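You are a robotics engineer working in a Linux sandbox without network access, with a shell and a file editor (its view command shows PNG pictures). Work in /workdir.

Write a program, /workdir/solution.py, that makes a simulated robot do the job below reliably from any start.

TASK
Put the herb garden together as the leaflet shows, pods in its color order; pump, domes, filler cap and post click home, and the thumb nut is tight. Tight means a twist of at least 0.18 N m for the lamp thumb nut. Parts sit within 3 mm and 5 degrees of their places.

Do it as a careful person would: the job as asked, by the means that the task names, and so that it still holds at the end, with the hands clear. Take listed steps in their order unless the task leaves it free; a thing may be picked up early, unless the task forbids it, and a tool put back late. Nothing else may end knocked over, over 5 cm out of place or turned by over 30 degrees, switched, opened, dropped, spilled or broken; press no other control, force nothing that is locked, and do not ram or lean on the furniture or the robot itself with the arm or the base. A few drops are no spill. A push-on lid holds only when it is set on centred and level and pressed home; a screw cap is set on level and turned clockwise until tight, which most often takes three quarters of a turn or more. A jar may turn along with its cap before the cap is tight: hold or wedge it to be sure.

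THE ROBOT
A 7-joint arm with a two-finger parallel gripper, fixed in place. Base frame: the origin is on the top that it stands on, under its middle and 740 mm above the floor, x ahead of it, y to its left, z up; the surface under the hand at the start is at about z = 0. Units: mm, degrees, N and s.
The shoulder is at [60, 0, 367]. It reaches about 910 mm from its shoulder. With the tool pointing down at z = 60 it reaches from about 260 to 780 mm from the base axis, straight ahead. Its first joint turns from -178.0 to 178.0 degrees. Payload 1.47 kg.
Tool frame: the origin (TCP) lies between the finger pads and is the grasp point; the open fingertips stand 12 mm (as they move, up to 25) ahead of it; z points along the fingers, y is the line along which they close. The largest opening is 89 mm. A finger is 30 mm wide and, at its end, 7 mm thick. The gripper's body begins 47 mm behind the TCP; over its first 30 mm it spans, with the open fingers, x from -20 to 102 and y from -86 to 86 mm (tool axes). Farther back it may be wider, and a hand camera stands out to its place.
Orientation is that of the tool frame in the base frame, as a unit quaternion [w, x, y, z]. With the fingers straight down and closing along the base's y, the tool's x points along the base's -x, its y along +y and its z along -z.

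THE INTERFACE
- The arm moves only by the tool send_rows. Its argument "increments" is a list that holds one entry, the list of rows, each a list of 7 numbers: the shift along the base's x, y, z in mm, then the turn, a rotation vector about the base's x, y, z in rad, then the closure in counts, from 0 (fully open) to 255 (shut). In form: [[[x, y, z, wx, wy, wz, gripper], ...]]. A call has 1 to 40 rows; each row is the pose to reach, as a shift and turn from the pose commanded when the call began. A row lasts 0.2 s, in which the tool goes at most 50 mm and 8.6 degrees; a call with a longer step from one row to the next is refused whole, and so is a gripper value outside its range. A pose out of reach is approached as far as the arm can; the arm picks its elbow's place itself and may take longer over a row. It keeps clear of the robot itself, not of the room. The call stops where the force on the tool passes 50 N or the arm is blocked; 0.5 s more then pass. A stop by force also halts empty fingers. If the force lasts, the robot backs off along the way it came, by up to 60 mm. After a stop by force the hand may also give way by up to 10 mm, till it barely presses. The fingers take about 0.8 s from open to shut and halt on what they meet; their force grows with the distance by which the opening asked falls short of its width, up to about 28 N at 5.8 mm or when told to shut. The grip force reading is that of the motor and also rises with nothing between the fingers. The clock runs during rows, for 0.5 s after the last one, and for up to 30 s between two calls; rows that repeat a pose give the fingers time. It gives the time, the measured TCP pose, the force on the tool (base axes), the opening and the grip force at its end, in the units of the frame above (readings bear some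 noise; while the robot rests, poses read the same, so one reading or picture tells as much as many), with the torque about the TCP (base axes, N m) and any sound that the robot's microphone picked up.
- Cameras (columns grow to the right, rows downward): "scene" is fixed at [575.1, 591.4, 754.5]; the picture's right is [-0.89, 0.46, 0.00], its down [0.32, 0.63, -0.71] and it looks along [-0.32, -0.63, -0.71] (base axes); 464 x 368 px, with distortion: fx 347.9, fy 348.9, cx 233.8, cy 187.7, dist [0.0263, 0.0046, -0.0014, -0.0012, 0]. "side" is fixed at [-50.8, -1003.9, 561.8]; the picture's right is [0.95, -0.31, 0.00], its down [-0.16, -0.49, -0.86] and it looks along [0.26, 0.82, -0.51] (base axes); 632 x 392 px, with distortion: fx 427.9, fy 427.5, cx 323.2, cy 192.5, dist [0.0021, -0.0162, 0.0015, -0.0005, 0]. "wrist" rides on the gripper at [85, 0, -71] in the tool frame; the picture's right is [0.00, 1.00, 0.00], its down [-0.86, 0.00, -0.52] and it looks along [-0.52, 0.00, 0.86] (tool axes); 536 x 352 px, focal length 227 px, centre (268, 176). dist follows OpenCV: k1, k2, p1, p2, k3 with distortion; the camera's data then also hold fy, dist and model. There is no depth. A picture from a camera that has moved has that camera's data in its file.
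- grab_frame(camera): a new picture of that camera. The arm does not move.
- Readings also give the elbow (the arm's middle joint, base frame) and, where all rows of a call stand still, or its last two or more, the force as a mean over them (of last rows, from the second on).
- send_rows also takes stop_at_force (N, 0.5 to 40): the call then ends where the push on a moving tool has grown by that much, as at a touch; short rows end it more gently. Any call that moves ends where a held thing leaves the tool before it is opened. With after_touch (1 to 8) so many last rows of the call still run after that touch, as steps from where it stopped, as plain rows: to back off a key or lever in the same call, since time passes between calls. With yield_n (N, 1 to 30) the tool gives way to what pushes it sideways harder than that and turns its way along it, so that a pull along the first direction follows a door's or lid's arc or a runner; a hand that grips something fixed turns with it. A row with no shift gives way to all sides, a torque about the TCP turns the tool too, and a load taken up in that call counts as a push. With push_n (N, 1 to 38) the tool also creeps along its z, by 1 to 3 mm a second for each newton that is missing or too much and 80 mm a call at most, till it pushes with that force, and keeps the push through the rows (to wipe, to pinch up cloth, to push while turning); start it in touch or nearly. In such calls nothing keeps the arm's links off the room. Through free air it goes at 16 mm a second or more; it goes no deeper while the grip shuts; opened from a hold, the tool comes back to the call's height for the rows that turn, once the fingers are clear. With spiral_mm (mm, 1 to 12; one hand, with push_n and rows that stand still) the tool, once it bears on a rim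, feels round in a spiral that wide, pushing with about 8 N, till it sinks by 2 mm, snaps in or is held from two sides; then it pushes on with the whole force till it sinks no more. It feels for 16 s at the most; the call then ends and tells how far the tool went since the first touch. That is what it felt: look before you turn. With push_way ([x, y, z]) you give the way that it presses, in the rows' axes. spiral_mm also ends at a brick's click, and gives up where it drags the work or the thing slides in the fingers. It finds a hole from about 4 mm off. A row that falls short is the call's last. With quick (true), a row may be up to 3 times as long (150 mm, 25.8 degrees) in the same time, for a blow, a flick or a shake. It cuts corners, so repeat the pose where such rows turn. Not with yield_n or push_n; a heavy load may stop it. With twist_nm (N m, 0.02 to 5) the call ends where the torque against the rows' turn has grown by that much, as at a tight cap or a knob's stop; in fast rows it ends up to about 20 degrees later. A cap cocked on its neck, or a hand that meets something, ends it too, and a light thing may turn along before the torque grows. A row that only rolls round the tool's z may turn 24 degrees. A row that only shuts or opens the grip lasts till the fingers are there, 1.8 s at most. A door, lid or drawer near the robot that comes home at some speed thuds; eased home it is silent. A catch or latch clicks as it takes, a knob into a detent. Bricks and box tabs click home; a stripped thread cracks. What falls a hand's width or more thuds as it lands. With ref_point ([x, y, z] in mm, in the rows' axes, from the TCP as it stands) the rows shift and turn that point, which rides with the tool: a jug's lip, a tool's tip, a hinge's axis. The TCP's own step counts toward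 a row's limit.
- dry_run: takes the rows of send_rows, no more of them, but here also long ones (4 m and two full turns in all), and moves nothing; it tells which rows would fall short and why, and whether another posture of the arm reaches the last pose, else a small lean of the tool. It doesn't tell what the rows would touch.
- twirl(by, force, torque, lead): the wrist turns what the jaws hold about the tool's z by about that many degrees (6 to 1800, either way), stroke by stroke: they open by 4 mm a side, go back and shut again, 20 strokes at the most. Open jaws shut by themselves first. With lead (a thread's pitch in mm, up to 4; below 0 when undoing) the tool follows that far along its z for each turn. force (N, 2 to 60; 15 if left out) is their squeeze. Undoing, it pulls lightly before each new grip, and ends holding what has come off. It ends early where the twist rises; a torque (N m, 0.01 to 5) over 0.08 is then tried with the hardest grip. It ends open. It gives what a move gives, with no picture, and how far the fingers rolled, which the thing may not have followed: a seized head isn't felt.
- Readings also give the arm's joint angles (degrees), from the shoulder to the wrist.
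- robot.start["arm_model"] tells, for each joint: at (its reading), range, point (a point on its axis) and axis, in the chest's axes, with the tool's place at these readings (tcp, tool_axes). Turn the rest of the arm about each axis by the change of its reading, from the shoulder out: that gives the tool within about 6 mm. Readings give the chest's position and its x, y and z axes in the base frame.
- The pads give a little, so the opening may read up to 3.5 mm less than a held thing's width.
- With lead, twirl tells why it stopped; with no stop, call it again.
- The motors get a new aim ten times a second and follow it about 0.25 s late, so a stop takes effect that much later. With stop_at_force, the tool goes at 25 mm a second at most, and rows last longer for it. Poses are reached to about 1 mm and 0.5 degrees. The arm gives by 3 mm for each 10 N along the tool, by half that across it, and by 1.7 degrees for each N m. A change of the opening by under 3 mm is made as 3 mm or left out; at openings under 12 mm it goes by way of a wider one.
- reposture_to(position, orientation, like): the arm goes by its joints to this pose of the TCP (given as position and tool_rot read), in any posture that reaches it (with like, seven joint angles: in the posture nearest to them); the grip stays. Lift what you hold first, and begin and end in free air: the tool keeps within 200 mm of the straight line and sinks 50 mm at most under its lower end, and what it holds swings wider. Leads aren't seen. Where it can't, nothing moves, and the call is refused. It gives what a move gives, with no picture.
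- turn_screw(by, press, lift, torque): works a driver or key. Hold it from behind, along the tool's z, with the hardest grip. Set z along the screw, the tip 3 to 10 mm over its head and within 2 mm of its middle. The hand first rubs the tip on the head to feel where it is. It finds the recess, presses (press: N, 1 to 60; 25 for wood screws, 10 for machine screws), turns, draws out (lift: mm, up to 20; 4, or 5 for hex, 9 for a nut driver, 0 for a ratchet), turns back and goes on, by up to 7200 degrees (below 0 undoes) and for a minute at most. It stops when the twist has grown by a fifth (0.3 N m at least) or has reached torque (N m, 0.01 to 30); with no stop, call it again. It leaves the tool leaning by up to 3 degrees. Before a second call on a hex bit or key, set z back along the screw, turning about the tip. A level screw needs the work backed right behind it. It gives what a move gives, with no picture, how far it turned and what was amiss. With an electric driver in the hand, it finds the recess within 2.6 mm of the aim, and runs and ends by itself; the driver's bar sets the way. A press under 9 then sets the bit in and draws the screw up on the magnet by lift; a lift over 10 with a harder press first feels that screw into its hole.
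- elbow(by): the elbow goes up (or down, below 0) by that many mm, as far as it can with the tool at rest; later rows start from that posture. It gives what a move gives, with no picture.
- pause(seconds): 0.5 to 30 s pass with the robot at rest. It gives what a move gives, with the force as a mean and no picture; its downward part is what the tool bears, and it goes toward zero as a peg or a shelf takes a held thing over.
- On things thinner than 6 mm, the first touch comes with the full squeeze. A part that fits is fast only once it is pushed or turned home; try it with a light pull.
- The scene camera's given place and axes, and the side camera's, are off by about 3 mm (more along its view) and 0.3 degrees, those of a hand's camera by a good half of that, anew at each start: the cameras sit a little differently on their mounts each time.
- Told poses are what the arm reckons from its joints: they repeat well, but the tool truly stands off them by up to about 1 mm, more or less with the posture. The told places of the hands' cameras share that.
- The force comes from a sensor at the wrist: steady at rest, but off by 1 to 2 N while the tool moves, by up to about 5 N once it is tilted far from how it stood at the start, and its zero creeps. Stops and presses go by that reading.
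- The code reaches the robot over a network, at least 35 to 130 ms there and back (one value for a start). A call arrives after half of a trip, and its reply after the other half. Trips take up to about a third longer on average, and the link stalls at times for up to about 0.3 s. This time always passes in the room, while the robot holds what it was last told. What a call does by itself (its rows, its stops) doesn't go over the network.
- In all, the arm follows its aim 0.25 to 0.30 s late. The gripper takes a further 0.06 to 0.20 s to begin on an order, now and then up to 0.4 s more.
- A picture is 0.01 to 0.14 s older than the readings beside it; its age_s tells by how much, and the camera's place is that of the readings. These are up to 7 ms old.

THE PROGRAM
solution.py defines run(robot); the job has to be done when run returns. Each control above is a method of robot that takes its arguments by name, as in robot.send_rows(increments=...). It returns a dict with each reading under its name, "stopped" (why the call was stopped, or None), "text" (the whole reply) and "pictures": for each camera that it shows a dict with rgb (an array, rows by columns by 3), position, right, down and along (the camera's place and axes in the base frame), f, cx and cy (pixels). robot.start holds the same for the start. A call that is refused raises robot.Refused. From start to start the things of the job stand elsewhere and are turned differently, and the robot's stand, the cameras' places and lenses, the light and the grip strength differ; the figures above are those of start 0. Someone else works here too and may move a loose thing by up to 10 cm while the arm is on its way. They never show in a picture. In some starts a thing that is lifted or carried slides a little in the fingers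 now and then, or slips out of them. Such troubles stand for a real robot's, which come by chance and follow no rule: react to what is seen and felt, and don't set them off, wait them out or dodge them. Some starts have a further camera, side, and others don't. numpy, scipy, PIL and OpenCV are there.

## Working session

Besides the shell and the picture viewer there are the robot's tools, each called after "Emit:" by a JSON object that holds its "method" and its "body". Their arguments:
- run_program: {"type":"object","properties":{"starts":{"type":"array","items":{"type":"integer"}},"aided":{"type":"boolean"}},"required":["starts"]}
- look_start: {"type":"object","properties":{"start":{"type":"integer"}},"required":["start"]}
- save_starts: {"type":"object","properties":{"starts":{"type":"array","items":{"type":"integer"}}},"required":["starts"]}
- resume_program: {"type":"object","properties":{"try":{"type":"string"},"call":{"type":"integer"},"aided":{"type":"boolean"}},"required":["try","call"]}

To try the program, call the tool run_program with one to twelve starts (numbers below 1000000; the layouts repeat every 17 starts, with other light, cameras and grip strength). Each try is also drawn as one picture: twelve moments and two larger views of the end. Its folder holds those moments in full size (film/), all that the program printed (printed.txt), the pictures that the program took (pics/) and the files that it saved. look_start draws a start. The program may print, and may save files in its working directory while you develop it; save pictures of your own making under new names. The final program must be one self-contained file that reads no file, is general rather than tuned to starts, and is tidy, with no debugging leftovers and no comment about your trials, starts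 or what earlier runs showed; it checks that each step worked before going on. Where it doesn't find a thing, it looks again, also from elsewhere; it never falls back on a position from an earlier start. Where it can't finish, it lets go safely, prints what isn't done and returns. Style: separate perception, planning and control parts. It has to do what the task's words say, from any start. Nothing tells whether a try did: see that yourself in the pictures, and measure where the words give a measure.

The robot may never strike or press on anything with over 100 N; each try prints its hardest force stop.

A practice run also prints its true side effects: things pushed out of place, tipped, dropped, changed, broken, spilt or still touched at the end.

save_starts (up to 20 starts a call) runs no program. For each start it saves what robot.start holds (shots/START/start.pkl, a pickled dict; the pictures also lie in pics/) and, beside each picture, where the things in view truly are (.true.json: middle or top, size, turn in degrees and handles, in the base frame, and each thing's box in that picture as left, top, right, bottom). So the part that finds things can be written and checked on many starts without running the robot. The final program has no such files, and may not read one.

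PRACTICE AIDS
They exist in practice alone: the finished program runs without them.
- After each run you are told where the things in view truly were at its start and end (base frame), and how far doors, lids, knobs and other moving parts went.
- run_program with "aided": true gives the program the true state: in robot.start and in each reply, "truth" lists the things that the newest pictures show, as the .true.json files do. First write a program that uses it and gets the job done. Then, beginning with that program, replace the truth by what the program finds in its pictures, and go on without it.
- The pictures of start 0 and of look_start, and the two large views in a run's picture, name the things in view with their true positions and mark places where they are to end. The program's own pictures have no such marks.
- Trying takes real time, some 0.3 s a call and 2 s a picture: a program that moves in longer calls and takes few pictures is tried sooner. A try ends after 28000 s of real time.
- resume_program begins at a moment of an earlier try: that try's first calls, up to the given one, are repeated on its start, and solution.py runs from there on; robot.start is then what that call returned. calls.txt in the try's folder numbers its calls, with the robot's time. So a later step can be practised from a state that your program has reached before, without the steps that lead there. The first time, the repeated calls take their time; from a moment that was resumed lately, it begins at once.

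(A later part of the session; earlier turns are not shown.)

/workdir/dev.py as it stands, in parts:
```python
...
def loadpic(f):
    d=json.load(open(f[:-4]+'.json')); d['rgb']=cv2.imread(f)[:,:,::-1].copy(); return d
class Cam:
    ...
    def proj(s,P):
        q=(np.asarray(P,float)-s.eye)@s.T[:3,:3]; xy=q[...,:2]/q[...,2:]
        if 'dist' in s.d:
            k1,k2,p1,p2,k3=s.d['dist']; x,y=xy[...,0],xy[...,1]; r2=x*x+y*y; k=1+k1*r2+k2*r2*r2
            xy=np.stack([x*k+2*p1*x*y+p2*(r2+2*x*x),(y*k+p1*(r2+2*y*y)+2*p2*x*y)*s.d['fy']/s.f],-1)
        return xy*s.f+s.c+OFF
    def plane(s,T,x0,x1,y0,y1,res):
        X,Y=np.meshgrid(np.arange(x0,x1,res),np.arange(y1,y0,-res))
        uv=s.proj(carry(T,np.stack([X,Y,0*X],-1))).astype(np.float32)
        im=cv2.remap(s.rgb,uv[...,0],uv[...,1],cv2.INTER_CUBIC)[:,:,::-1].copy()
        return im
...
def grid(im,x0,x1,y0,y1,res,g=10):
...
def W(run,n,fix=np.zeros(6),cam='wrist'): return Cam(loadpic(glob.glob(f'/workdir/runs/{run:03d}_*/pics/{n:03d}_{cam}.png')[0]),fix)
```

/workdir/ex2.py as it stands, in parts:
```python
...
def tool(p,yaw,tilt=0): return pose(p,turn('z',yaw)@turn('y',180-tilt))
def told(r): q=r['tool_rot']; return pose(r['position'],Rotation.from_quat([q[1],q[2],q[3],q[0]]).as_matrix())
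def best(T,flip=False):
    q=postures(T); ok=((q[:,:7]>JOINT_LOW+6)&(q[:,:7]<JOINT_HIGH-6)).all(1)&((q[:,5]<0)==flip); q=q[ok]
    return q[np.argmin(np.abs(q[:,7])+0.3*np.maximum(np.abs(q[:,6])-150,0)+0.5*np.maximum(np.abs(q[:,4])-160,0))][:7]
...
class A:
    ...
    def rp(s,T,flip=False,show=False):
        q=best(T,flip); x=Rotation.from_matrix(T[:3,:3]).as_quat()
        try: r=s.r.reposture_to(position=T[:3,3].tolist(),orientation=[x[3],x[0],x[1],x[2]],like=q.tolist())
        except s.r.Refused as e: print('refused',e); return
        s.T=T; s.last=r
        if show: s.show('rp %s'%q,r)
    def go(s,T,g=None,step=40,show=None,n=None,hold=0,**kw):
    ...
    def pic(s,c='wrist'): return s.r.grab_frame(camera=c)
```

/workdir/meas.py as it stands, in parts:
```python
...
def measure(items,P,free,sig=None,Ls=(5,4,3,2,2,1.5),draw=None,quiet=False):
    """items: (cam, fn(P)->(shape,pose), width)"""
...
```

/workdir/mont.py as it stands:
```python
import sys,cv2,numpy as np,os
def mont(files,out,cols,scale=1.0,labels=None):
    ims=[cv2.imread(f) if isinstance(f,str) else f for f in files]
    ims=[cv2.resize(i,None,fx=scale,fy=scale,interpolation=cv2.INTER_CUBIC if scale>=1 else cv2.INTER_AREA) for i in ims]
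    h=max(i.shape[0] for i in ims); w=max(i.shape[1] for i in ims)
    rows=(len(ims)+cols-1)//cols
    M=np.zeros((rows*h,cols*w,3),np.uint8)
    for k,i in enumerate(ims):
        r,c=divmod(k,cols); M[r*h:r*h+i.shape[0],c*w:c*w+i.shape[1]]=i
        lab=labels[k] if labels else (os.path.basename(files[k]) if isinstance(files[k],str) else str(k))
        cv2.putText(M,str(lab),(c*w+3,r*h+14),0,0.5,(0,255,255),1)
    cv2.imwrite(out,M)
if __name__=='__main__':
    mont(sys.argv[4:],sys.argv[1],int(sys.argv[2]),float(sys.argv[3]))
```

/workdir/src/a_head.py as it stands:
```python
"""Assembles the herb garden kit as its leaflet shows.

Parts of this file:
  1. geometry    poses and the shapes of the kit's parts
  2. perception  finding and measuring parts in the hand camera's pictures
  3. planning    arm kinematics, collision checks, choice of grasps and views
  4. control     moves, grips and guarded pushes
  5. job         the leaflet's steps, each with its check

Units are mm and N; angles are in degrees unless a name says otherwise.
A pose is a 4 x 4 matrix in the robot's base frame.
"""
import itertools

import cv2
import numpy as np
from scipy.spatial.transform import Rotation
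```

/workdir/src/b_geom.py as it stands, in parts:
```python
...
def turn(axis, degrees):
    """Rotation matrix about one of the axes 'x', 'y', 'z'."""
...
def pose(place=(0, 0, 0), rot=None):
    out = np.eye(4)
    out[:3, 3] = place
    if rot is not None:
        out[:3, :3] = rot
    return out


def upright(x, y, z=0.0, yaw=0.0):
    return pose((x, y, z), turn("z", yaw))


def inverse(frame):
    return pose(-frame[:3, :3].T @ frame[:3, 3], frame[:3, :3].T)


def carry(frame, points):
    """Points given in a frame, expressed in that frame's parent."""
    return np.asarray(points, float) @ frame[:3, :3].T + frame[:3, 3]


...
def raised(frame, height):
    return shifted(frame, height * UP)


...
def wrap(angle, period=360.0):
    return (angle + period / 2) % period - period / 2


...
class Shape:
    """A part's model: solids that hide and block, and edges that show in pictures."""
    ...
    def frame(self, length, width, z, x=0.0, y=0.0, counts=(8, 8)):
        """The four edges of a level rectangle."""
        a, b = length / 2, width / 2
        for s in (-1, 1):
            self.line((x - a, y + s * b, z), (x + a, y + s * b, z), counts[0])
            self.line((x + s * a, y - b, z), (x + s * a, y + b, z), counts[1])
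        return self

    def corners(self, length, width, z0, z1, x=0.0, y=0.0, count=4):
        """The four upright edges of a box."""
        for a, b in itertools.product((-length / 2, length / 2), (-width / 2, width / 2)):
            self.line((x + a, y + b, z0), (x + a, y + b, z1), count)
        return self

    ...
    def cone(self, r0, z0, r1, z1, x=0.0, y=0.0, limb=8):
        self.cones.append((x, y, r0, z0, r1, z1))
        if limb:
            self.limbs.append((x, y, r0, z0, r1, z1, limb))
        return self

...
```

Emit:
{"method": "resume_program", "body": {"try": "015_start32", "call": 254}}

```text
start 32: the program ran to its end; ended at 509 s after 10 calls; force stops 0; side effects: none; picture: runs/016_start32/film.png
truly, at the start (base frame, mm): herb garden tank middle [275.0, -200.0, 44.0], turned -89.0 degrees; planting deck middle [291.0, 66.0, 18.0], turned -3.0 degrees; grow basket middle [-16.0, -477.0, 29.0], turned -136.0 degrees; basil seed pod middle [369.0, -744.0, 32.0], turned 90.0 degrees; grow basket middle [535.0, -590.0, 29.0], turned -140.0 degrees; chive seed pod middle [278.0, -723.0, 32.0], turned 170.0 degrees; grow basket middle [-30.0, -285.0, 29.0], turned -12.0 degrees; dill seed pod middle [449.0, -602.0, 32.0], turned -163.0 degrees; grow basket middle [109.0, -550.0, 29.0], turned -139.0 degrees; thyme seed pod middle [237.0, -458.0, 32.0], turned -127.0 degrees; water gauge middle [408.0, -518.0, 57.0], turned -82.0 degrees; grow lamp middle [444.0, -196.0, 12.0], turned -88.0 degrees; water pump middle [183.0, -526.0, 20.0], turned 82.0 degrees; grow dome middle [337.0, 289.0, 19.0], turned -38.0 degrees; grow dome middle [357.0, 203.0, 19.0], turned -155.0 degrees; grow dome middle [425.0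, 317.0, 19.0], turned 81.0 degrees
truly, at the end (base frame, mm): herb garden tank middle [274.0, -199.0, 44.0], turned -89.0 degrees; planting deck middle [258.0, -199.0, 97.0], turned -89.0 degrees; grow basket middle [281.0, -234.0, 79.0], turned -125.0 degrees; basil seed pod middle [369.0, -744.0, 32.0], turned 90.0 degrees; grow basket middle [535.0, -590.0, 29.0], turned -140.0 degrees; chive seed pod middle [278.0, -723.0, 32.0], turned 170.0 degrees; grow basket middle [-30.0, -285.0, 29.0], turned -12.0 degrees; dill seed pod middle [449.0, -602.0, 32.0], turned -163.0 degrees; grow basket middle [282.0, -308.0, 79.0], turned -156.0 degrees; thyme seed pod middle [282.0, -309.0, 86.0], turned -140.0 degrees; water gauge middle [151.0, -86.0, 49.0], turned 176.0 degrees; grow lamp middle [306.0, -198.0, 232.0], turned -91.0 degrees; grow dome middle [357.0, -256.0, 19.0], turned -81.0 degrees; grow dome middle [282.0, -308.0, 114.0], turned 105.0 degrees; grow dome middle [425.0, 317.0, 19.0], turned 81.0 degrees; grow dome middle [209.0, 252.0, 19.0], turned -30.0 degrees
twirl position: [339.3, -198.5, 270.4] | force: [0.1, 1.3, -0.9] | mean force: [-0.06, 1.29, -0.82] | torque: [-0.19, 0.02, -0.02] | width: 44.4 | f_force: 0.0 | fingers rolled: 920.0 | strokes: 6
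476.9 [-98.9, -40.0, 58.4, 144.7, 36.7, 64.5, 175.4]
twirl position: [339.6, -198.6, 270.0] | force: [-0.1, 1.5, -0.8] | mean force: [0.04, 1.48, -0.88] | torque: [-0.23, 0.0, -0.01] | width: 44.1 | f_force: 0.0 | fingers rolled: 134.0 | strokes: 3 | stopped: the twist at the wrist rose to the torque asked for
501.1 [-81.8, -28.1, 44.5, 145.9, 22.2, 57.5, 118.8]
grip [ 339.6 -198.6  270. ] position: [339.8, -199.0, 269.9] | force: [-0.7, 1.5, -0.2] | mean force: [-0.47, 1.57, -0.54] | torque: [-0.19, -0.05, -0.02] | width: 29.6 | f_force: 28.0
twist position: [339.8, -198.8, 269.9] | force: [-0.3, 1.6, -0.6] | torque: [-0.27, -0.06, -0.06] | width: 29.6 | f_force: 27.2 | stopped in row 4: the torque grew by the amount asked; the commanded pose is now the measured one
-2.397892341784285
open position: [339.8, -198.8, 269.8] | force: [-0.1, 1.6, -0.7] | mean force: [-0.33, 1.64, -0.61] | torque: [-0.24, -0.01, -0.02] | width: 44.7 | f_force: 0.1
```

```bash
cd /workdir
python3 - <<'E'
import pickle,numpy as np,json
exec(open('/workdir/ex2.py').read())
for s in range(17):
    st=pickle.load(open(f'shots/{s}/start.pkl','rb')); w=st['pictures']['wrist']; T=told(st)
    print(s,carry(inverse(T),w['position']),np.round(T[:3,:3].T@w['along'],2),w['f'],w['cx'],w['cy'],w['rgb'].shape,w.get('dist'),list(st['pictures']),st['position'],np.round(st['joint angles']))
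E
cat > cs.py <<'E'
exec(open('/workdir/dev.py').read())
import collections
S=collections.defaultdict(list)
for d in sorted(glob.glob('runs/00[78]_*'),key=lambda s:int(s.split('start')[1])):
    n=int(d.split('start')[1]); T=json.load(open(d+'/truth.json'))
    cams=[Cam(loadpic(f)) for f in sorted(glob.glob(d+'/pics/*wrist.png'))[1:]]
    its=[]
    for t in T:
        x,y,z=t['centre']; top=t['foot_top_z'][1]; F=upright(x,y,0,t['yaw']); nm=t['name']
        ring=lambda r,z:[[r*np.cos(a),r*np.sin(a),z] for a in np.arange(0,6.28,.5)]
        if 'pod' in nm: its+=[(nm[:5],F,ring(10,top))]
        if 'basket' in nm: its+=[('basket',F,ring(18,top)+ring(8,top))]
        if 'dome' in nm: its+=[('dome',F,ring(10,top)+ring(15,20))]
        if 'gauge' in nm: its+=[('gauge',F,ring(3,top))]
        if 'pump' in nm: its+=[('pump',F,ring(13,28)),('teal',F,ring(1,38))]
        if 'deck' in nm: its+=[('deck',F,[[a,b,13] for a in range(-60,140,20) for b in (-10,52)])]
        if 'lamp' in nm: its+=[('lamp',F,[[a,-25,16] for a in range(-120,121,20)])]
        if 'tank' in nm: its+=[('tank',F,[[a,b,50] for a in range(-120,121,20) for b in (-40,0)])]
    if n==17: its+=[('cap',upright(252.4,-582.9),ring(8,23)),('nut',upright(428,-529.5),ring(8,22))]
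    if n==32: its+=[('cap',upright(416,-369),ring(8,23)),('nut',upright(516,-472),ring(8,22))]
    for nm,F,p in its:
        P=carry(F,p)
        for c in cams:
            uv=c.proj(P)
            if uv[:,0].min()>3 and uv[:,0].max()<530 and uv[:,1].min()>3 and uv[:,1].max()<205 and ((P-c.eye)@c.T[:3,2]).min()>0:
                px=c.rgb[np.round(uv[:,1]).astype(int),np.round(uv[:,0]).astype(int)]; S[nm].append((n,np.median(px,0)))
    for c in cams[:3]: S['wood'].append((n,np.median(c.rgb[100:200,200:340].reshape(-1,3),0)))
for nm,v in S.items():
    a=np.array([x[1] for x in v],np.float32)[None]/255; h=cv2.cvtColor(a,cv2.COLOR_RGB2HSV)[0]; lab=cv2.cvtColor(a,cv2.COLOR_RGB2Lab)[0]
    if nm=='thyme': h[:,0]=wrap(h[:,0])
    f=lambda x:np.round(np.percentile(x,[2,10,50,90,98]),2)
    print('%-6s %3d'%(nm,len(v)),'H',f(h[:,0]).astype(int),'S',f(h[:,1]),'V',f(h[:,2]),'a',f(lab[:,1]).astype(int),'b',f(lab[:,2]).astype(int))
E
python3 cs.py
```

```text
0 [ 85.5   0.4 -71.5] [-0.5  0.   0.9] 227.1 268.0 176.0 (352, 536, 3) None ['scene', 'wrist', 'side'] [277.2, -264.3, 285.8] [-57. -22.   6. 146.   3.  56. 127.]
1 [ 84.8   0.  -70.9] [-0.5 -0.   0.9] 227.1 268.0 176.0 (352, 536, 3) None ['scene', 'wrist', 'side'] [415.1, -205.0, 329.8] [-38. -11.   7. 129.   2.  63. 149.]
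2 [ 84.6   0.1 -71.3] [-0.5 -0.   0.9] 227.1 268.0 176.0 (352, 536, 3) None ['scene', 'wrist', 'side'] [394.7, -321.9, 316.9] [-44.  -0.  -0. 119.   0.  61. 136.]
3 [ 85.4   0.2 -71.4] [-0.5 -0.   0.9] 227.1 268.0 176.0 (352, 536, 3) None ['scene', 'wrist', 'side'] [427.7, 21.6, 309.9] [  71.  -39.  -58.  136.  -34.   70. -147.]
4 [ 85.   -0.5 -71.5] [-0.5 -0.   0.9] 227.1 268.0 176.0 (352, 536, 3) None ['scene', 'wrist', 'side'] [466.1, 17.2, 352.9] [  84.  -41.  -65.  124.  -37.   79. -146.]
5 [ 85.1   0.6 -71.2] [-0.5 -0.   0.9] 227.1 268.0 176.0 (352, 536, 3) None ['scene', 'wrist', 'side'] [448.7, -114.5, 353.9] [-103.  -50.   65.  123.   44.   86.  126.]
6 [ 84.7  -0.1 -71.7] [-0.5  0.   0.9] 227.1 268.0 176.0 (352, 536, 3) None ['scene', 'wrist', 'side'] [412.5, -46.0, 350.5] [  72.  -57.  -57.  132.  -45.   88. -147.]
7 [ 85.6   0.1 -71.4] [-0.5  0.   0.9] 227.1 268.0 176.0 (352, 536, 3) None ['scene', 'wrist', 'side'] [224.7, -468.1, 343.5] [-68.   4.  -2. 109.   0.  67. 109.]
8 [ 84.8   0.3 -71.1] [-0.5 -0.   0.8] 227.1 268.0 176.0 (352, 536, 3) None ['scene', 'wrist', 'side'] [248.1, -366.4, 364.8] [-68. -12.   5. 124.   1.  69. 116.]
9 [ 84.7  -0.1 -71.3] [-0.5 -0.   0.9] 227.1 268.0 176.0 (352, 536, 3) None ['scene', 'wrist', 'side'] [275.7, -250.8, 295.2] [-55. -26.   6. 147.   3.  59. 128.]
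10 [ 85.4   0.4 -70.9] [-0.5 -0.   0.9] 227.1 268.0 176.0 (352, 536, 3) None ['scene', 'wrist', 'side'] [222.9, -369.6, 361.5] [-72. -14.   5. 126.   1.  68. 113.]
11 [ 85.2  -0.1 -71. ] [-0.5  0.   0.9] 227.1 268.0 176.0 (352, 536, 3) None ['scene', 'wrist', 'side'] [291.7, -251.5, 313.8] [-53. -24.   5. 143.   2.  62. 131.]
12 [ 85.4  -0.5 -71.5] [-0.5 -0.   0.9] 227.1 268.0 176.0 (352, 536, 3) None ['scene', 'wrist', 'side'] [222.6, -315.4, 312.3] [-67. -21.   4. 140.   2.  61. 116.]
13 [ 85.1   0.4 -71.1] [-0.5 -0.   0.9] 227.1 268.0 176.0 (352, 536, 3) None ['scene', 'wrist', 'side'] [251.2, -344.0, 350.0] [-66. -16.   5. 129.   1.  66. 118.]
14 [ 85.2   0.4 -71.4] [-0.5  0.   0.9] 227.1 268.0 176.0 (352, 536, 3) None ['scene', 'wrist', 'side'] [-21.8, -384.8, 309.5] [-108.  -13.    6.  134.    2.   59.   77.]
15 [ 84.8  -0.2 -71.4] [-0.5  0.   0.9] 227.1 268.0 176.0 (352, 536, 3) None ['scene', 'wrist', 'side'] [466.5, -188.2, 273.0] [-28.  -0.   3. 127.   0.  54. 155.]
16 [ 85.4   0.1 -71.2] [-0.5  0.   0.9] 227.1 268.0 176.0 (352, 536, 3) None ['scene', 'wrist', 'side'] [231.9, -314.7, 324.2] [-66. -21.   4. 139.   2.  63. 117.]
tank    15 H [ 61 108 141 173 178] S [0.03 0.04 0.05 0.08 0.09] V [0.46 0.47 0.51 0.55 0.63] a [-4 -4 -3 -2  0] b [-1  0  1  2  3]
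deck    28 H [ 36  60 145 190 212] S [0.01 0.02 0.03 0.08 0.11] V [0.26 0.3  0.4  0.46 0.48] a [-3 -2 -1  0  0] b [-2 -2  0  1  2]
basket  87 H [ 16  30  77 222 278] S [0.02 0.03 0.1  0.25 0.44] V [0.03 0.03 0.06 0.11 0.15] a [-1  0  0  0  0] b [0 0 0 1 4]
basil   20 H [112 120 124 127 128] S [0.44 0.51 0.54 0.58 0.6 ] V [0.46 0.52 0.63 0.75 0.76] a [-49 -46 -43 -37 -34] b [28 29 34 36 38]
chive   22 H [270 272 277 283 293] S [0.44 0.45 0.48 0.5  0.52] V [0.48 0.51 0.66 0.73 0.8 ] a [28 30 36 39 40] b [-41 -39 -34 -29 -28]
dill    19 H [45 46 49 52 53] S [0.72 0.74 0.78 0.8  0.8 ] V [0.69 0.71 0.82 0.89 0.95] a [-7 -6 -3  0  3] b [58 59 66 70 72]
thyme   21 H [4 4 5 6 6] S [0.58 0.62 0.69 0.72 0.75] V [0.62 0.63 0.76 0.85 0.89] a [40 41 44 50 52] b [27 28 31 35 35]
gauge   17 H [17 26 27 37 45] S [0.09 0.12 0.75 0.77 0.77] V [0.35 0.44 0.74 0.83 0.85] a [ 0  0 24 28 30] b [ 4  4 46 53 53]
pump    27 H [ 11  40  90 184 200] S [0.01 0.02 0.06 0.11 0.13] V [0.18 0.19 0.23 0.29 0.33] a [-2 -2  0  0  0] b [-1  0  0  2  3]
teal    29 H [172 174 177 181 181] S [0.39 0.43 0.56 0.63 0.72] V [0.24 0.37 0.55 0.65 0.67] a [-27 -26 -24 -18 -12] b [-9 -7 -5 -3 -2]
dome   100 H [179 187 193 199 203] S [0.05 0.13 0.17 0.23 0.25] V [0.46 0.51 0.58 0.66 0.71] a [-7 -6 -5 -4 -3] b [-10  -8  -5  -3   0]
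cap      3 H [216 216 217 217 217] S [0.65 0.65 0.68 0.69 0.69] V [0.56 0.58 0.65 0.67 0.68] a [8 8 8 8 8] b [-43 -42 -40 -38 -37]
nut      2 H [121 126 150 174 178] S [0.01 0.02 0.05 0.07 0.08] V [0.3  0.31 0.35 0.38 0.39] a [-2 -2 -1  0  0] b [-1  0  0  0  0]
wood    51 H [29 32 34 40 43] S [0.17 0.28 0.48 0.52 0.54] V [0.38 0.41 0.58 0.66 0.73] a [ 0  1  5  8 10] b [ 8 13 26 32 33]
lamp    10 H [ 32  44  74 175 188] S [0.02 0.03 0.05 0.09 0.14] V [0.61 0.64 0.69 0.72 0.73] a [-3 -3 -1  0  2] b [-2  0  3  5  7]
```

```bash
cd /workdir && ls runs/010_start32/pics | grep wrist.png | tr '\n' ' '; cat > m7.py <<'E'
exec(open('/workdir/meas.py').read())
C=dict(c0=2.26,c1=-0.72,c2=-1.80,c3=-0.20,c4=-0.18,c5=-0.12); fx=np.array(list(C.values())); ims=[]
def run(fn,P,views,fixed=(),Ls=(2.5,2,2,1.5,1.5),n=3,s=1):
    P={**P,**C}; it=[(W(r,k),fn,w) for r,k,w in views]; print(fn.__name__,end=' ')
    P=measure(it,P,['x','y'],quiet=True,Ls=(4,3,2))
    o=[]; P=measure(it,P,[k for k in P if k not in C and k not in fixed],draw=(o,310),Ls=Ls,sig={k:s for k in P}); ims.extend(o[:n]); return P
def basket(P):
    s=Shape().cone(P['r0'],0,P['r1'],P['z1']).cone(P['R'],P['z1'],P['R'],P['z2'],limb=0).cone(P['r2'],P['z2'],P['r2'],P['H'],limb=3)
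    s.ring(P['r0'],0).ring(P['R'],P['z1']).ring(P['R'],P['z2']).ring(P['r2'],P['H']).ring(P['ri'],P['H'])
    return s,upright(P['x'],P['y'])
run(basket,dict(x=109,y=-550,r0=13,r1=17.5,z1=41.5,z2=44.5,R=24.5,r2=20,ri=17,H=57),((9,15,60),(9,19,36),(10,69,62),(11,114,50),(9,10,88)),n=4)
def dome(P):
    s=Shape().cone(P['R'],0,P['r2'],P['z2']).cone(P['r2'],P['z2'],P['r3'],P['H'],limb=2).ring(P['R'],0).ring(P['r3'],P['H'])
    return s,upright(P['x'],P['y'])
run(dome,dict(x=337,y=289,R=23.5,r2=23,z2=30,r3=17,H=38),((12,187,70),(11,136,70),(11,140,44),(9,42,45),(9,47,12)),n=4)
def cap(P):
    s=Shape().cone(P['r0'],0,P['r0'],P['z1'],limb=0).cone(P['R'],P['z1'],P['R'],P['z2'],limb=4).cone(P['R'],P['z2'],P['r3'],P['H'],limb=0).ring(P['R'],P['z1']).ring(P['R'],P['z2']).ring(P['r3'],P['H'])
    return s,upright(P['x'],P['y'])
run(cap,dict(x=415.5,y=-368.5,r0=10.5,z1=9,R=16,z2=21,r3=14,H=23),((11,164,55),(10,81,40),(11,126,30),(11,114,50),(9,10,88)),fixed=['r0'],n=4)
def pump(P):
    L,Wd,H,e=P['L'],P['W'],P['H'],P['e']
    s=Shape().box(L,Wd,0,H-e).box(L-2*e,Wd-2*e,0,H).frame(L-2*e,Wd-2*e,H).frame(L,Wd,H-e).frame(L,Wd,P['b']).corners(L-P['k'],Wd-P['k'],0,H-e).cone(P['r'],H,P['r'],P['T'],limb=2).ring(P['r'],P['T'],count=12)
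    return s,upright(P['x'],P['y'],0,P['a'])
run(pump,dict(x=183,y=-526,a=82,L=52,W=36,H=30,e=2,b=0,k=1,r=4.5,T=40),((9,15,60),(9,10,88)),n=1)
def gauge(P):
    s=Shape().cone(P['r0'],38,P['r0'],P['z1']).cone(P['R'],P['z1'],P['R'],P['z2'],limb=0).cone(P['r'],P['z2'],P['r'],P['H']).ring(P['R'],P['z1']).ring(P['R'],P['z2']).ring(P['r'],P['H'])
    return s,upright(P['x'],P['y'])
run(gauge,dict(x=408,y=-518,r0=6,z1=68,z2=71,R=11,r=7.5,H=106),((12,213,35),(11,168,32),(11,164,55)),n=3)
def crad(P):
    s=Shape(); z0,z1=P['z0'],P['z1']
    for k in (-1,1):
        s.box(P['a'],P['t'],z0,z1,y=k*P['Y']).frame(P['a'],P['t'],z1,y=k*P['Y'],counts=(8,1)).box(P['t'],P['b'],z0,z1,x=k*P['X']).frame(P['t'],P['b'],z1,x=k*P['X'],counts=(1,6))
    return s,upright(258.48,-200.91,0,-88.96)@upright(P['x'],P['y'])
run(crad,dict(x=0,y=-6,X=28.5,Y=20.5,a=38,b=24,t=3,z0=11,z1=17),((9,5,88),(9,10,88),(9,24,36)),fixed=['z0'],n=2,s=2)
mont(ims,'v/a.png',6)
E
python3 m7.py
```

```text
069_wrist.png 073_wrist.png 078_wrist.png 081_wrist.png 086_wrist.png 091_wrist.png 095_wrist.png 100_wrist.png 103_wrist.png 108_wrist.png basket rms 0.17 n 239 x=108.85(0.04) y=-550.70(0.05) r0=14.08(0.06) r1=17.97(0.84) z1=44.74(0.17) z2=44.99(0.16) R=24.70(0.03) r2=18.91(0.03) ri=16.78(0.03) H=58.24(0.10)
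dome rms 0.20 n 77 x=336.84(0.09) y=289.28(0.06) R=23.57(0.08) r2=23.46(0.09) z2=30.90(0.27) r3=18.97(0.09) H=35.63(0.17)Traceback (most recent call last):
  File "/workdir/m7.py", line 19, in <module>
    run(cap,dict(x=415.5,y=-368.5,r0=10.5,z1=9,R=16,z2=21,r3=14,H=23),((11,164,55),(10,81,40),(11,126,30),(11,114,50),(9,10,88)),fixed=['r0'],n=4)
    ~~~^^^^^^^^^^^^^^^^^^^^^^^^^^^^^^^^^^^^^^^^^^^^^^^^^^^^^^^^^^^^^^^^^^^^^^^^^^^^^^^^^^^^^^^^^^^^^^^^^^^^^^^^^^^^^^^^^^^^^^^^^^^^^^^^^^^^^^^^^^^
  File "/workdir/m7.py", line 4, in run
    P={**P,**C}; it=[(W(r,k),fn,w) for r,k,w in views]; print(fn.__name__,end=' ')
                      ~^^^^^
  File "<string>", line 37, in W
IndexError: list index out of range
```

View /workdir/v/a.png

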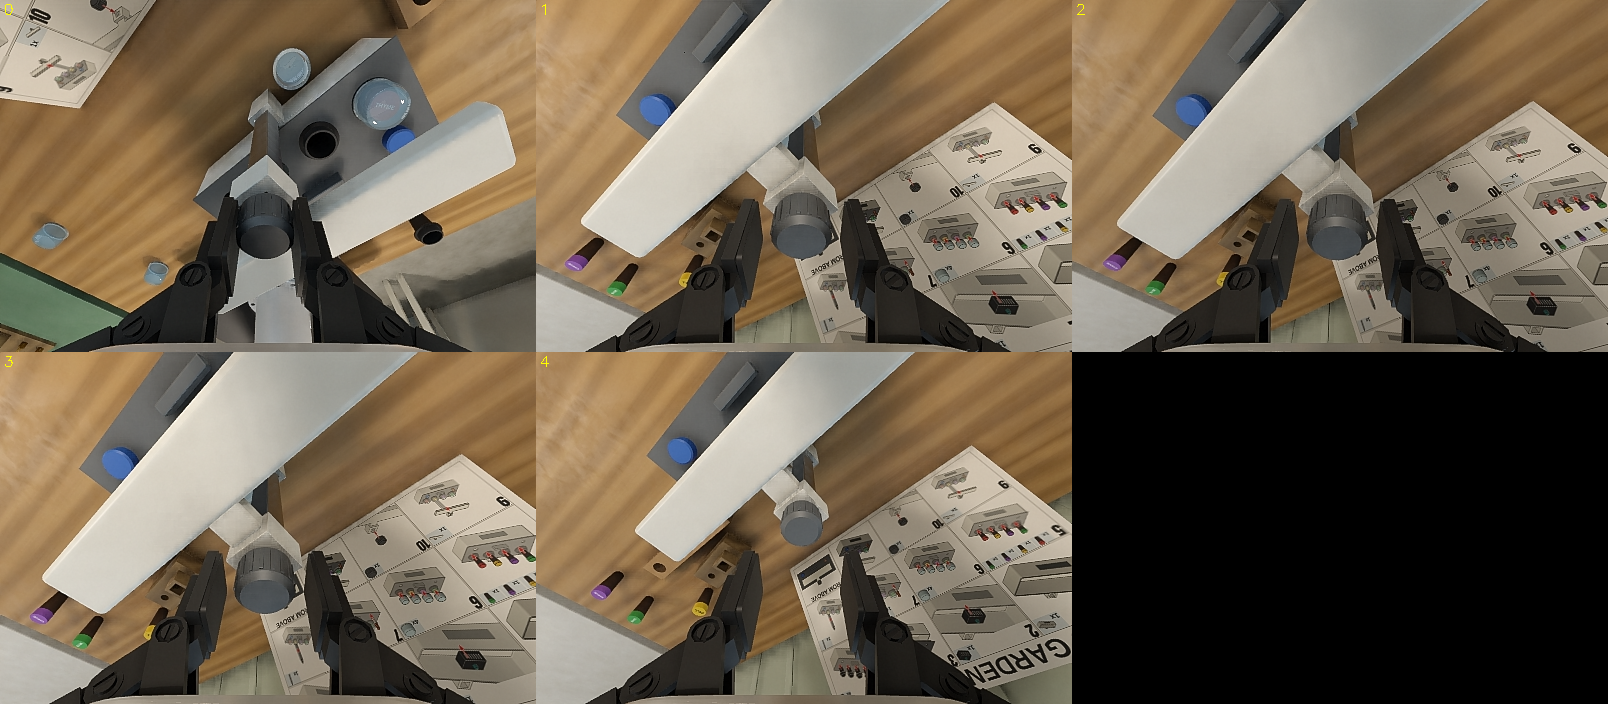

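```bash
cd /workdir && ls runs/011_start32/pics | grep wrist.png | tr '\n' ' '; sed -i 's/(11,164,55)/(11,163,55)/g' m7.py; python3 m7.py
```

```text
114_wrist.png 119_wrist.png 124_wrist.png 126_wrist.png 131_wrist.png 136_wrist.png 140_wrist.png 145_wrist.png 147_wrist.png 154_wrist.png 159_wrist.png 163_wrist.png 168_wrist.png 172_wrist.png 174_wrist.png 181_wrist.png basket rms 0.17 n 239 x=108.85(0.04) y=-550.70(0.05) r0=14.08(0.06) r1=17.97(0.84) z1=44.74(0.17) z2=44.99(0.16) R=24.70(0.03) r2=18.91(0.03) ri=16.78(0.03) H=58.24(0.10)
dome rms 0.20 n 77 x=336.84(0.09) y=289.28(0.06) R=23.57(0.08) r2=23.46(0.09) z2=30.90(0.27) r3=18.97(0.09) H=35.63(0.17)
cap rms 0.23 n 138 x=415.47(0.04) y=-368.89(0.03) z1=8.59(0.12) R=15.98(0.03) z2=21.81(0.07) r3=14.21(0.04) H=24.15(0.07)
pump rms 0.15 n 63 x=182.37(0.05) y=-526.31(0.16) a=82.08(0.20) L=51.27(0.16) W=35.93(0.14) H=30.11(0.28) e=1.23(0.08) b=1.15(0.43) k=1.00(1.00) r=4.12(0.09) T=40.22(0.32)
gauge rms 0.17 n 54 x=408.07(0.06) y=-518.93(0.38) r0=6.93(0.09) z1=69.64(0.60) z2=70.23(0.60) R=11.09(0.08) r=7.57(0.06) H=105.38(0.47)
crad rms 0.16 n 102 x=0.12(0.06) y=-5.06(0.05) X=28.15(0.05) Y=20.03(0.05) a=39.11(0.31) b=23.39(0.29) t=2.83(0.06) z1=17.36(0.16)
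```

View /workdir/v/a.png

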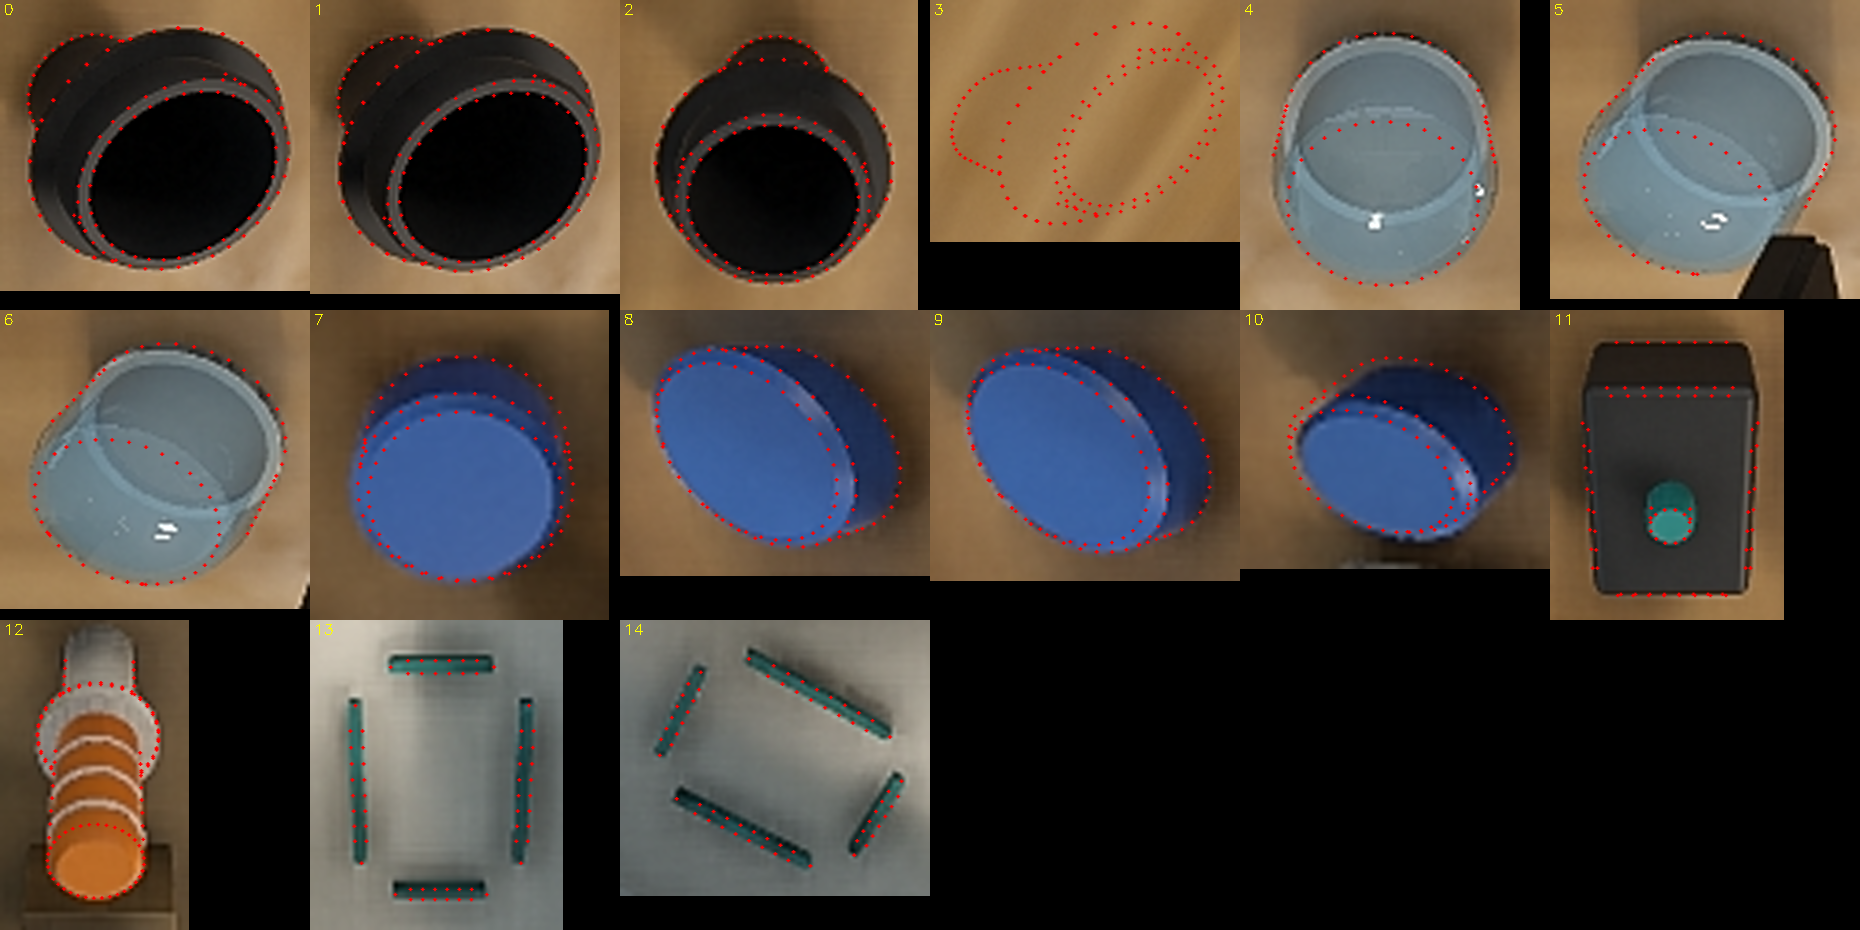

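```bash
cd /workdir && cat > solution.py <<'E'
exec(open('/workdir/ex3.py').read())
def run(robot):
    a=A(robot)
    for x,y,yaw in ((-16,-477,180),(183,-526,-8),(425,317,-30)):
        T=tool([x-20*np.cos(np.radians(yaw)),y-20*np.sin(np.radians(yaw)),90],yaw,55)
        a.go(raised(a.T,330-a.T[2,3])); a.rp(raised(T,240)); a.go(raised(T,50)); a.pic(); a.go(T,stop_at_force=5); a.pic()
    a.go(raised(a.T,200))
E
python3 -c "
exec(open('/workdir/ex3.py').read())
for x,y,yaw in ((-16,-477,180),(183,-526,-8),(425,317,-30)):
    T=tool([x-20*np.cos(np.radians(yaw)),y-20*np.sin(np.radians(yaw)),90],yaw,55); print(best(T),best(raised(T,240)))
"
```

```text
[-80.1  40.4   4.4 112.7 -63.6  67.  -28. ] [-79.4  11.4   5.9 113.8 -53.6  82.4 -52. ]
[-90.5  42.   -7.3 110.2  76.4  62.8  32. ] [-108.3   12.8   10.6  113.4   58.3   69.1   60. ]
[ 68.1  36.6  -4.9 120.4 -69.4  57.2 -28. ] [ 82.6   5.2 -17.3 122.7 -57.1  72.3 -56. ]
```

Emit:
{"method": "run_program", "body": {"starts": [32]}}

```text
start 32: the program ran to its end; ended at 32 s after 19 calls; force stops 0; side effects: none; picture: runs/017_start32/film.png
truly, at the start (base frame, mm): herb garden tank middle [275.0, -200.0, 44.0], turned -89.0 degrees; planting deck middle [291.0, 66.0, 18.0], turned -3.0 degrees; grow basket middle [-16.0, -477.0, 29.0], turned -136.0 degrees; basil seed pod middle [369.0, -744.0, 32.0], turned 90.0 degrees; grow basket middle [535.0, -590.0, 29.0], turned -140.0 degrees; chive seed pod middle [278.0, -723.0, 32.0], turned 170.0 degrees; grow basket middle [-30.0, -285.0, 29.0], turned -12.0 degrees; dill seed pod middle [449.0, -602.0, 32.0], turned -163.0 degrees; grow basket middle [109.0, -550.0, 29.0], turned -139.0 degrees; thyme seed pod middle [237.0,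 -458.0, 32.0], turned -127.0 degrees; water gauge middle [408.0, -518.0, 57.0], turned -82.0 degrees; grow lamp middle [444.0, -196.0, 12.0], turned -88.0 degrees; water pump middle [183.0, -526.0, 20.0], turned 82.0 degrees; grow dome middle [337.0, 289.0, 19.0], turned -38.0 degrees; grow dome middle [357.0, 203.0, 19.0], turned -155.0 degrees; grow dome middle [425.0, 317.0, 19.0], turned 81.0 degrees
truly, at the end (base frame, mm): herb garden tank middle [275.0, -200.0, 44.0], turned -89.0 degrees; planting deck middle [291.0, 66.0, 18.0], turned -3.0 degrees; grow basket middle [-16.0, -477.0, 29.0], turned -136.0 degrees; basil seed pod middle [369.0, -744.0, 32.0], turned 90.0 degrees; grow basket middle [535.0, -590.0, 29.0], turned -140.0 degrees; chive seed pod middle [278.0, -723.0, 32.0], turned 170.0 degrees; grow basket middle [-30.0, -285.0, 29.0], turned -12.0 degrees; dill seed pod middle [449.0, -602.0, 32.0], turned -163.0 degrees; grow basket middle [109.0, -550.0, 29.0], turned -139.0 degrees; thyme seed pod middle [237.0, -458.0, 32.0], turned -127.0 degrees; water gauge middle [408.0, -518.0, 57.0], turned -82.0 degrees; grow lamp middle [444.0, -196.0, 12.0], turned -88.0 degrees; water pump middle [183.0, -526.0, 20.0], turned 82.0 degrees; grow dome middle [337.0, 289.0, 19.0], turned -38.0 degrees; grow dome middle [357.0, 203.0, 19.0], turned -155.0 degrees; grow dome middle [425.0, 317.0, 19.0], turned 81.0 degrees
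```

```bash
cd /workdir && cat > m8.py <<'E'
exec(open('/workdir/meas.py').read())
fx=np.array([2.26,-0.72,-1.80,-0.20,-0.18,-0.12])
c=[Cam(loadpic(f),fx) for f in sorted(glob.glob('runs/017_start32/pics/*wrist.png'))[1:]]
def S(c,p,w,z1,gam=0.6):
    a=np.arctan2(*(np.array(p[:2])-c.eye[:2])[::-1]); T=pose([p[0],p[1],0],turn('z',np.degrees(a)-90)@turn('x',90))
    im=c.plane(T,-w,w,-6,z1,0.14); im=(255*(im/255.)**gam).astype(np.uint8); print(c.eye); return grid(im,-w,w,-6,z1,0.14,5)
mont([S(c[1],(-16,-477),32,66),S(c[3],(237,-458),32,70),S(c[5],(425,317),32,46,1),S(c[3],(182.5,-526.3),32,46)],'v/a.png',4)
E
python3 m8.py
```

```text
[ 111.83975886 -479.06400242   60.00369437]
[  55.79293917 -505.90252681   60.60217453]
[314.73091059 382.67950804  60.70469453]
[  55.79293917 -505.90252681   60.60217453]
```

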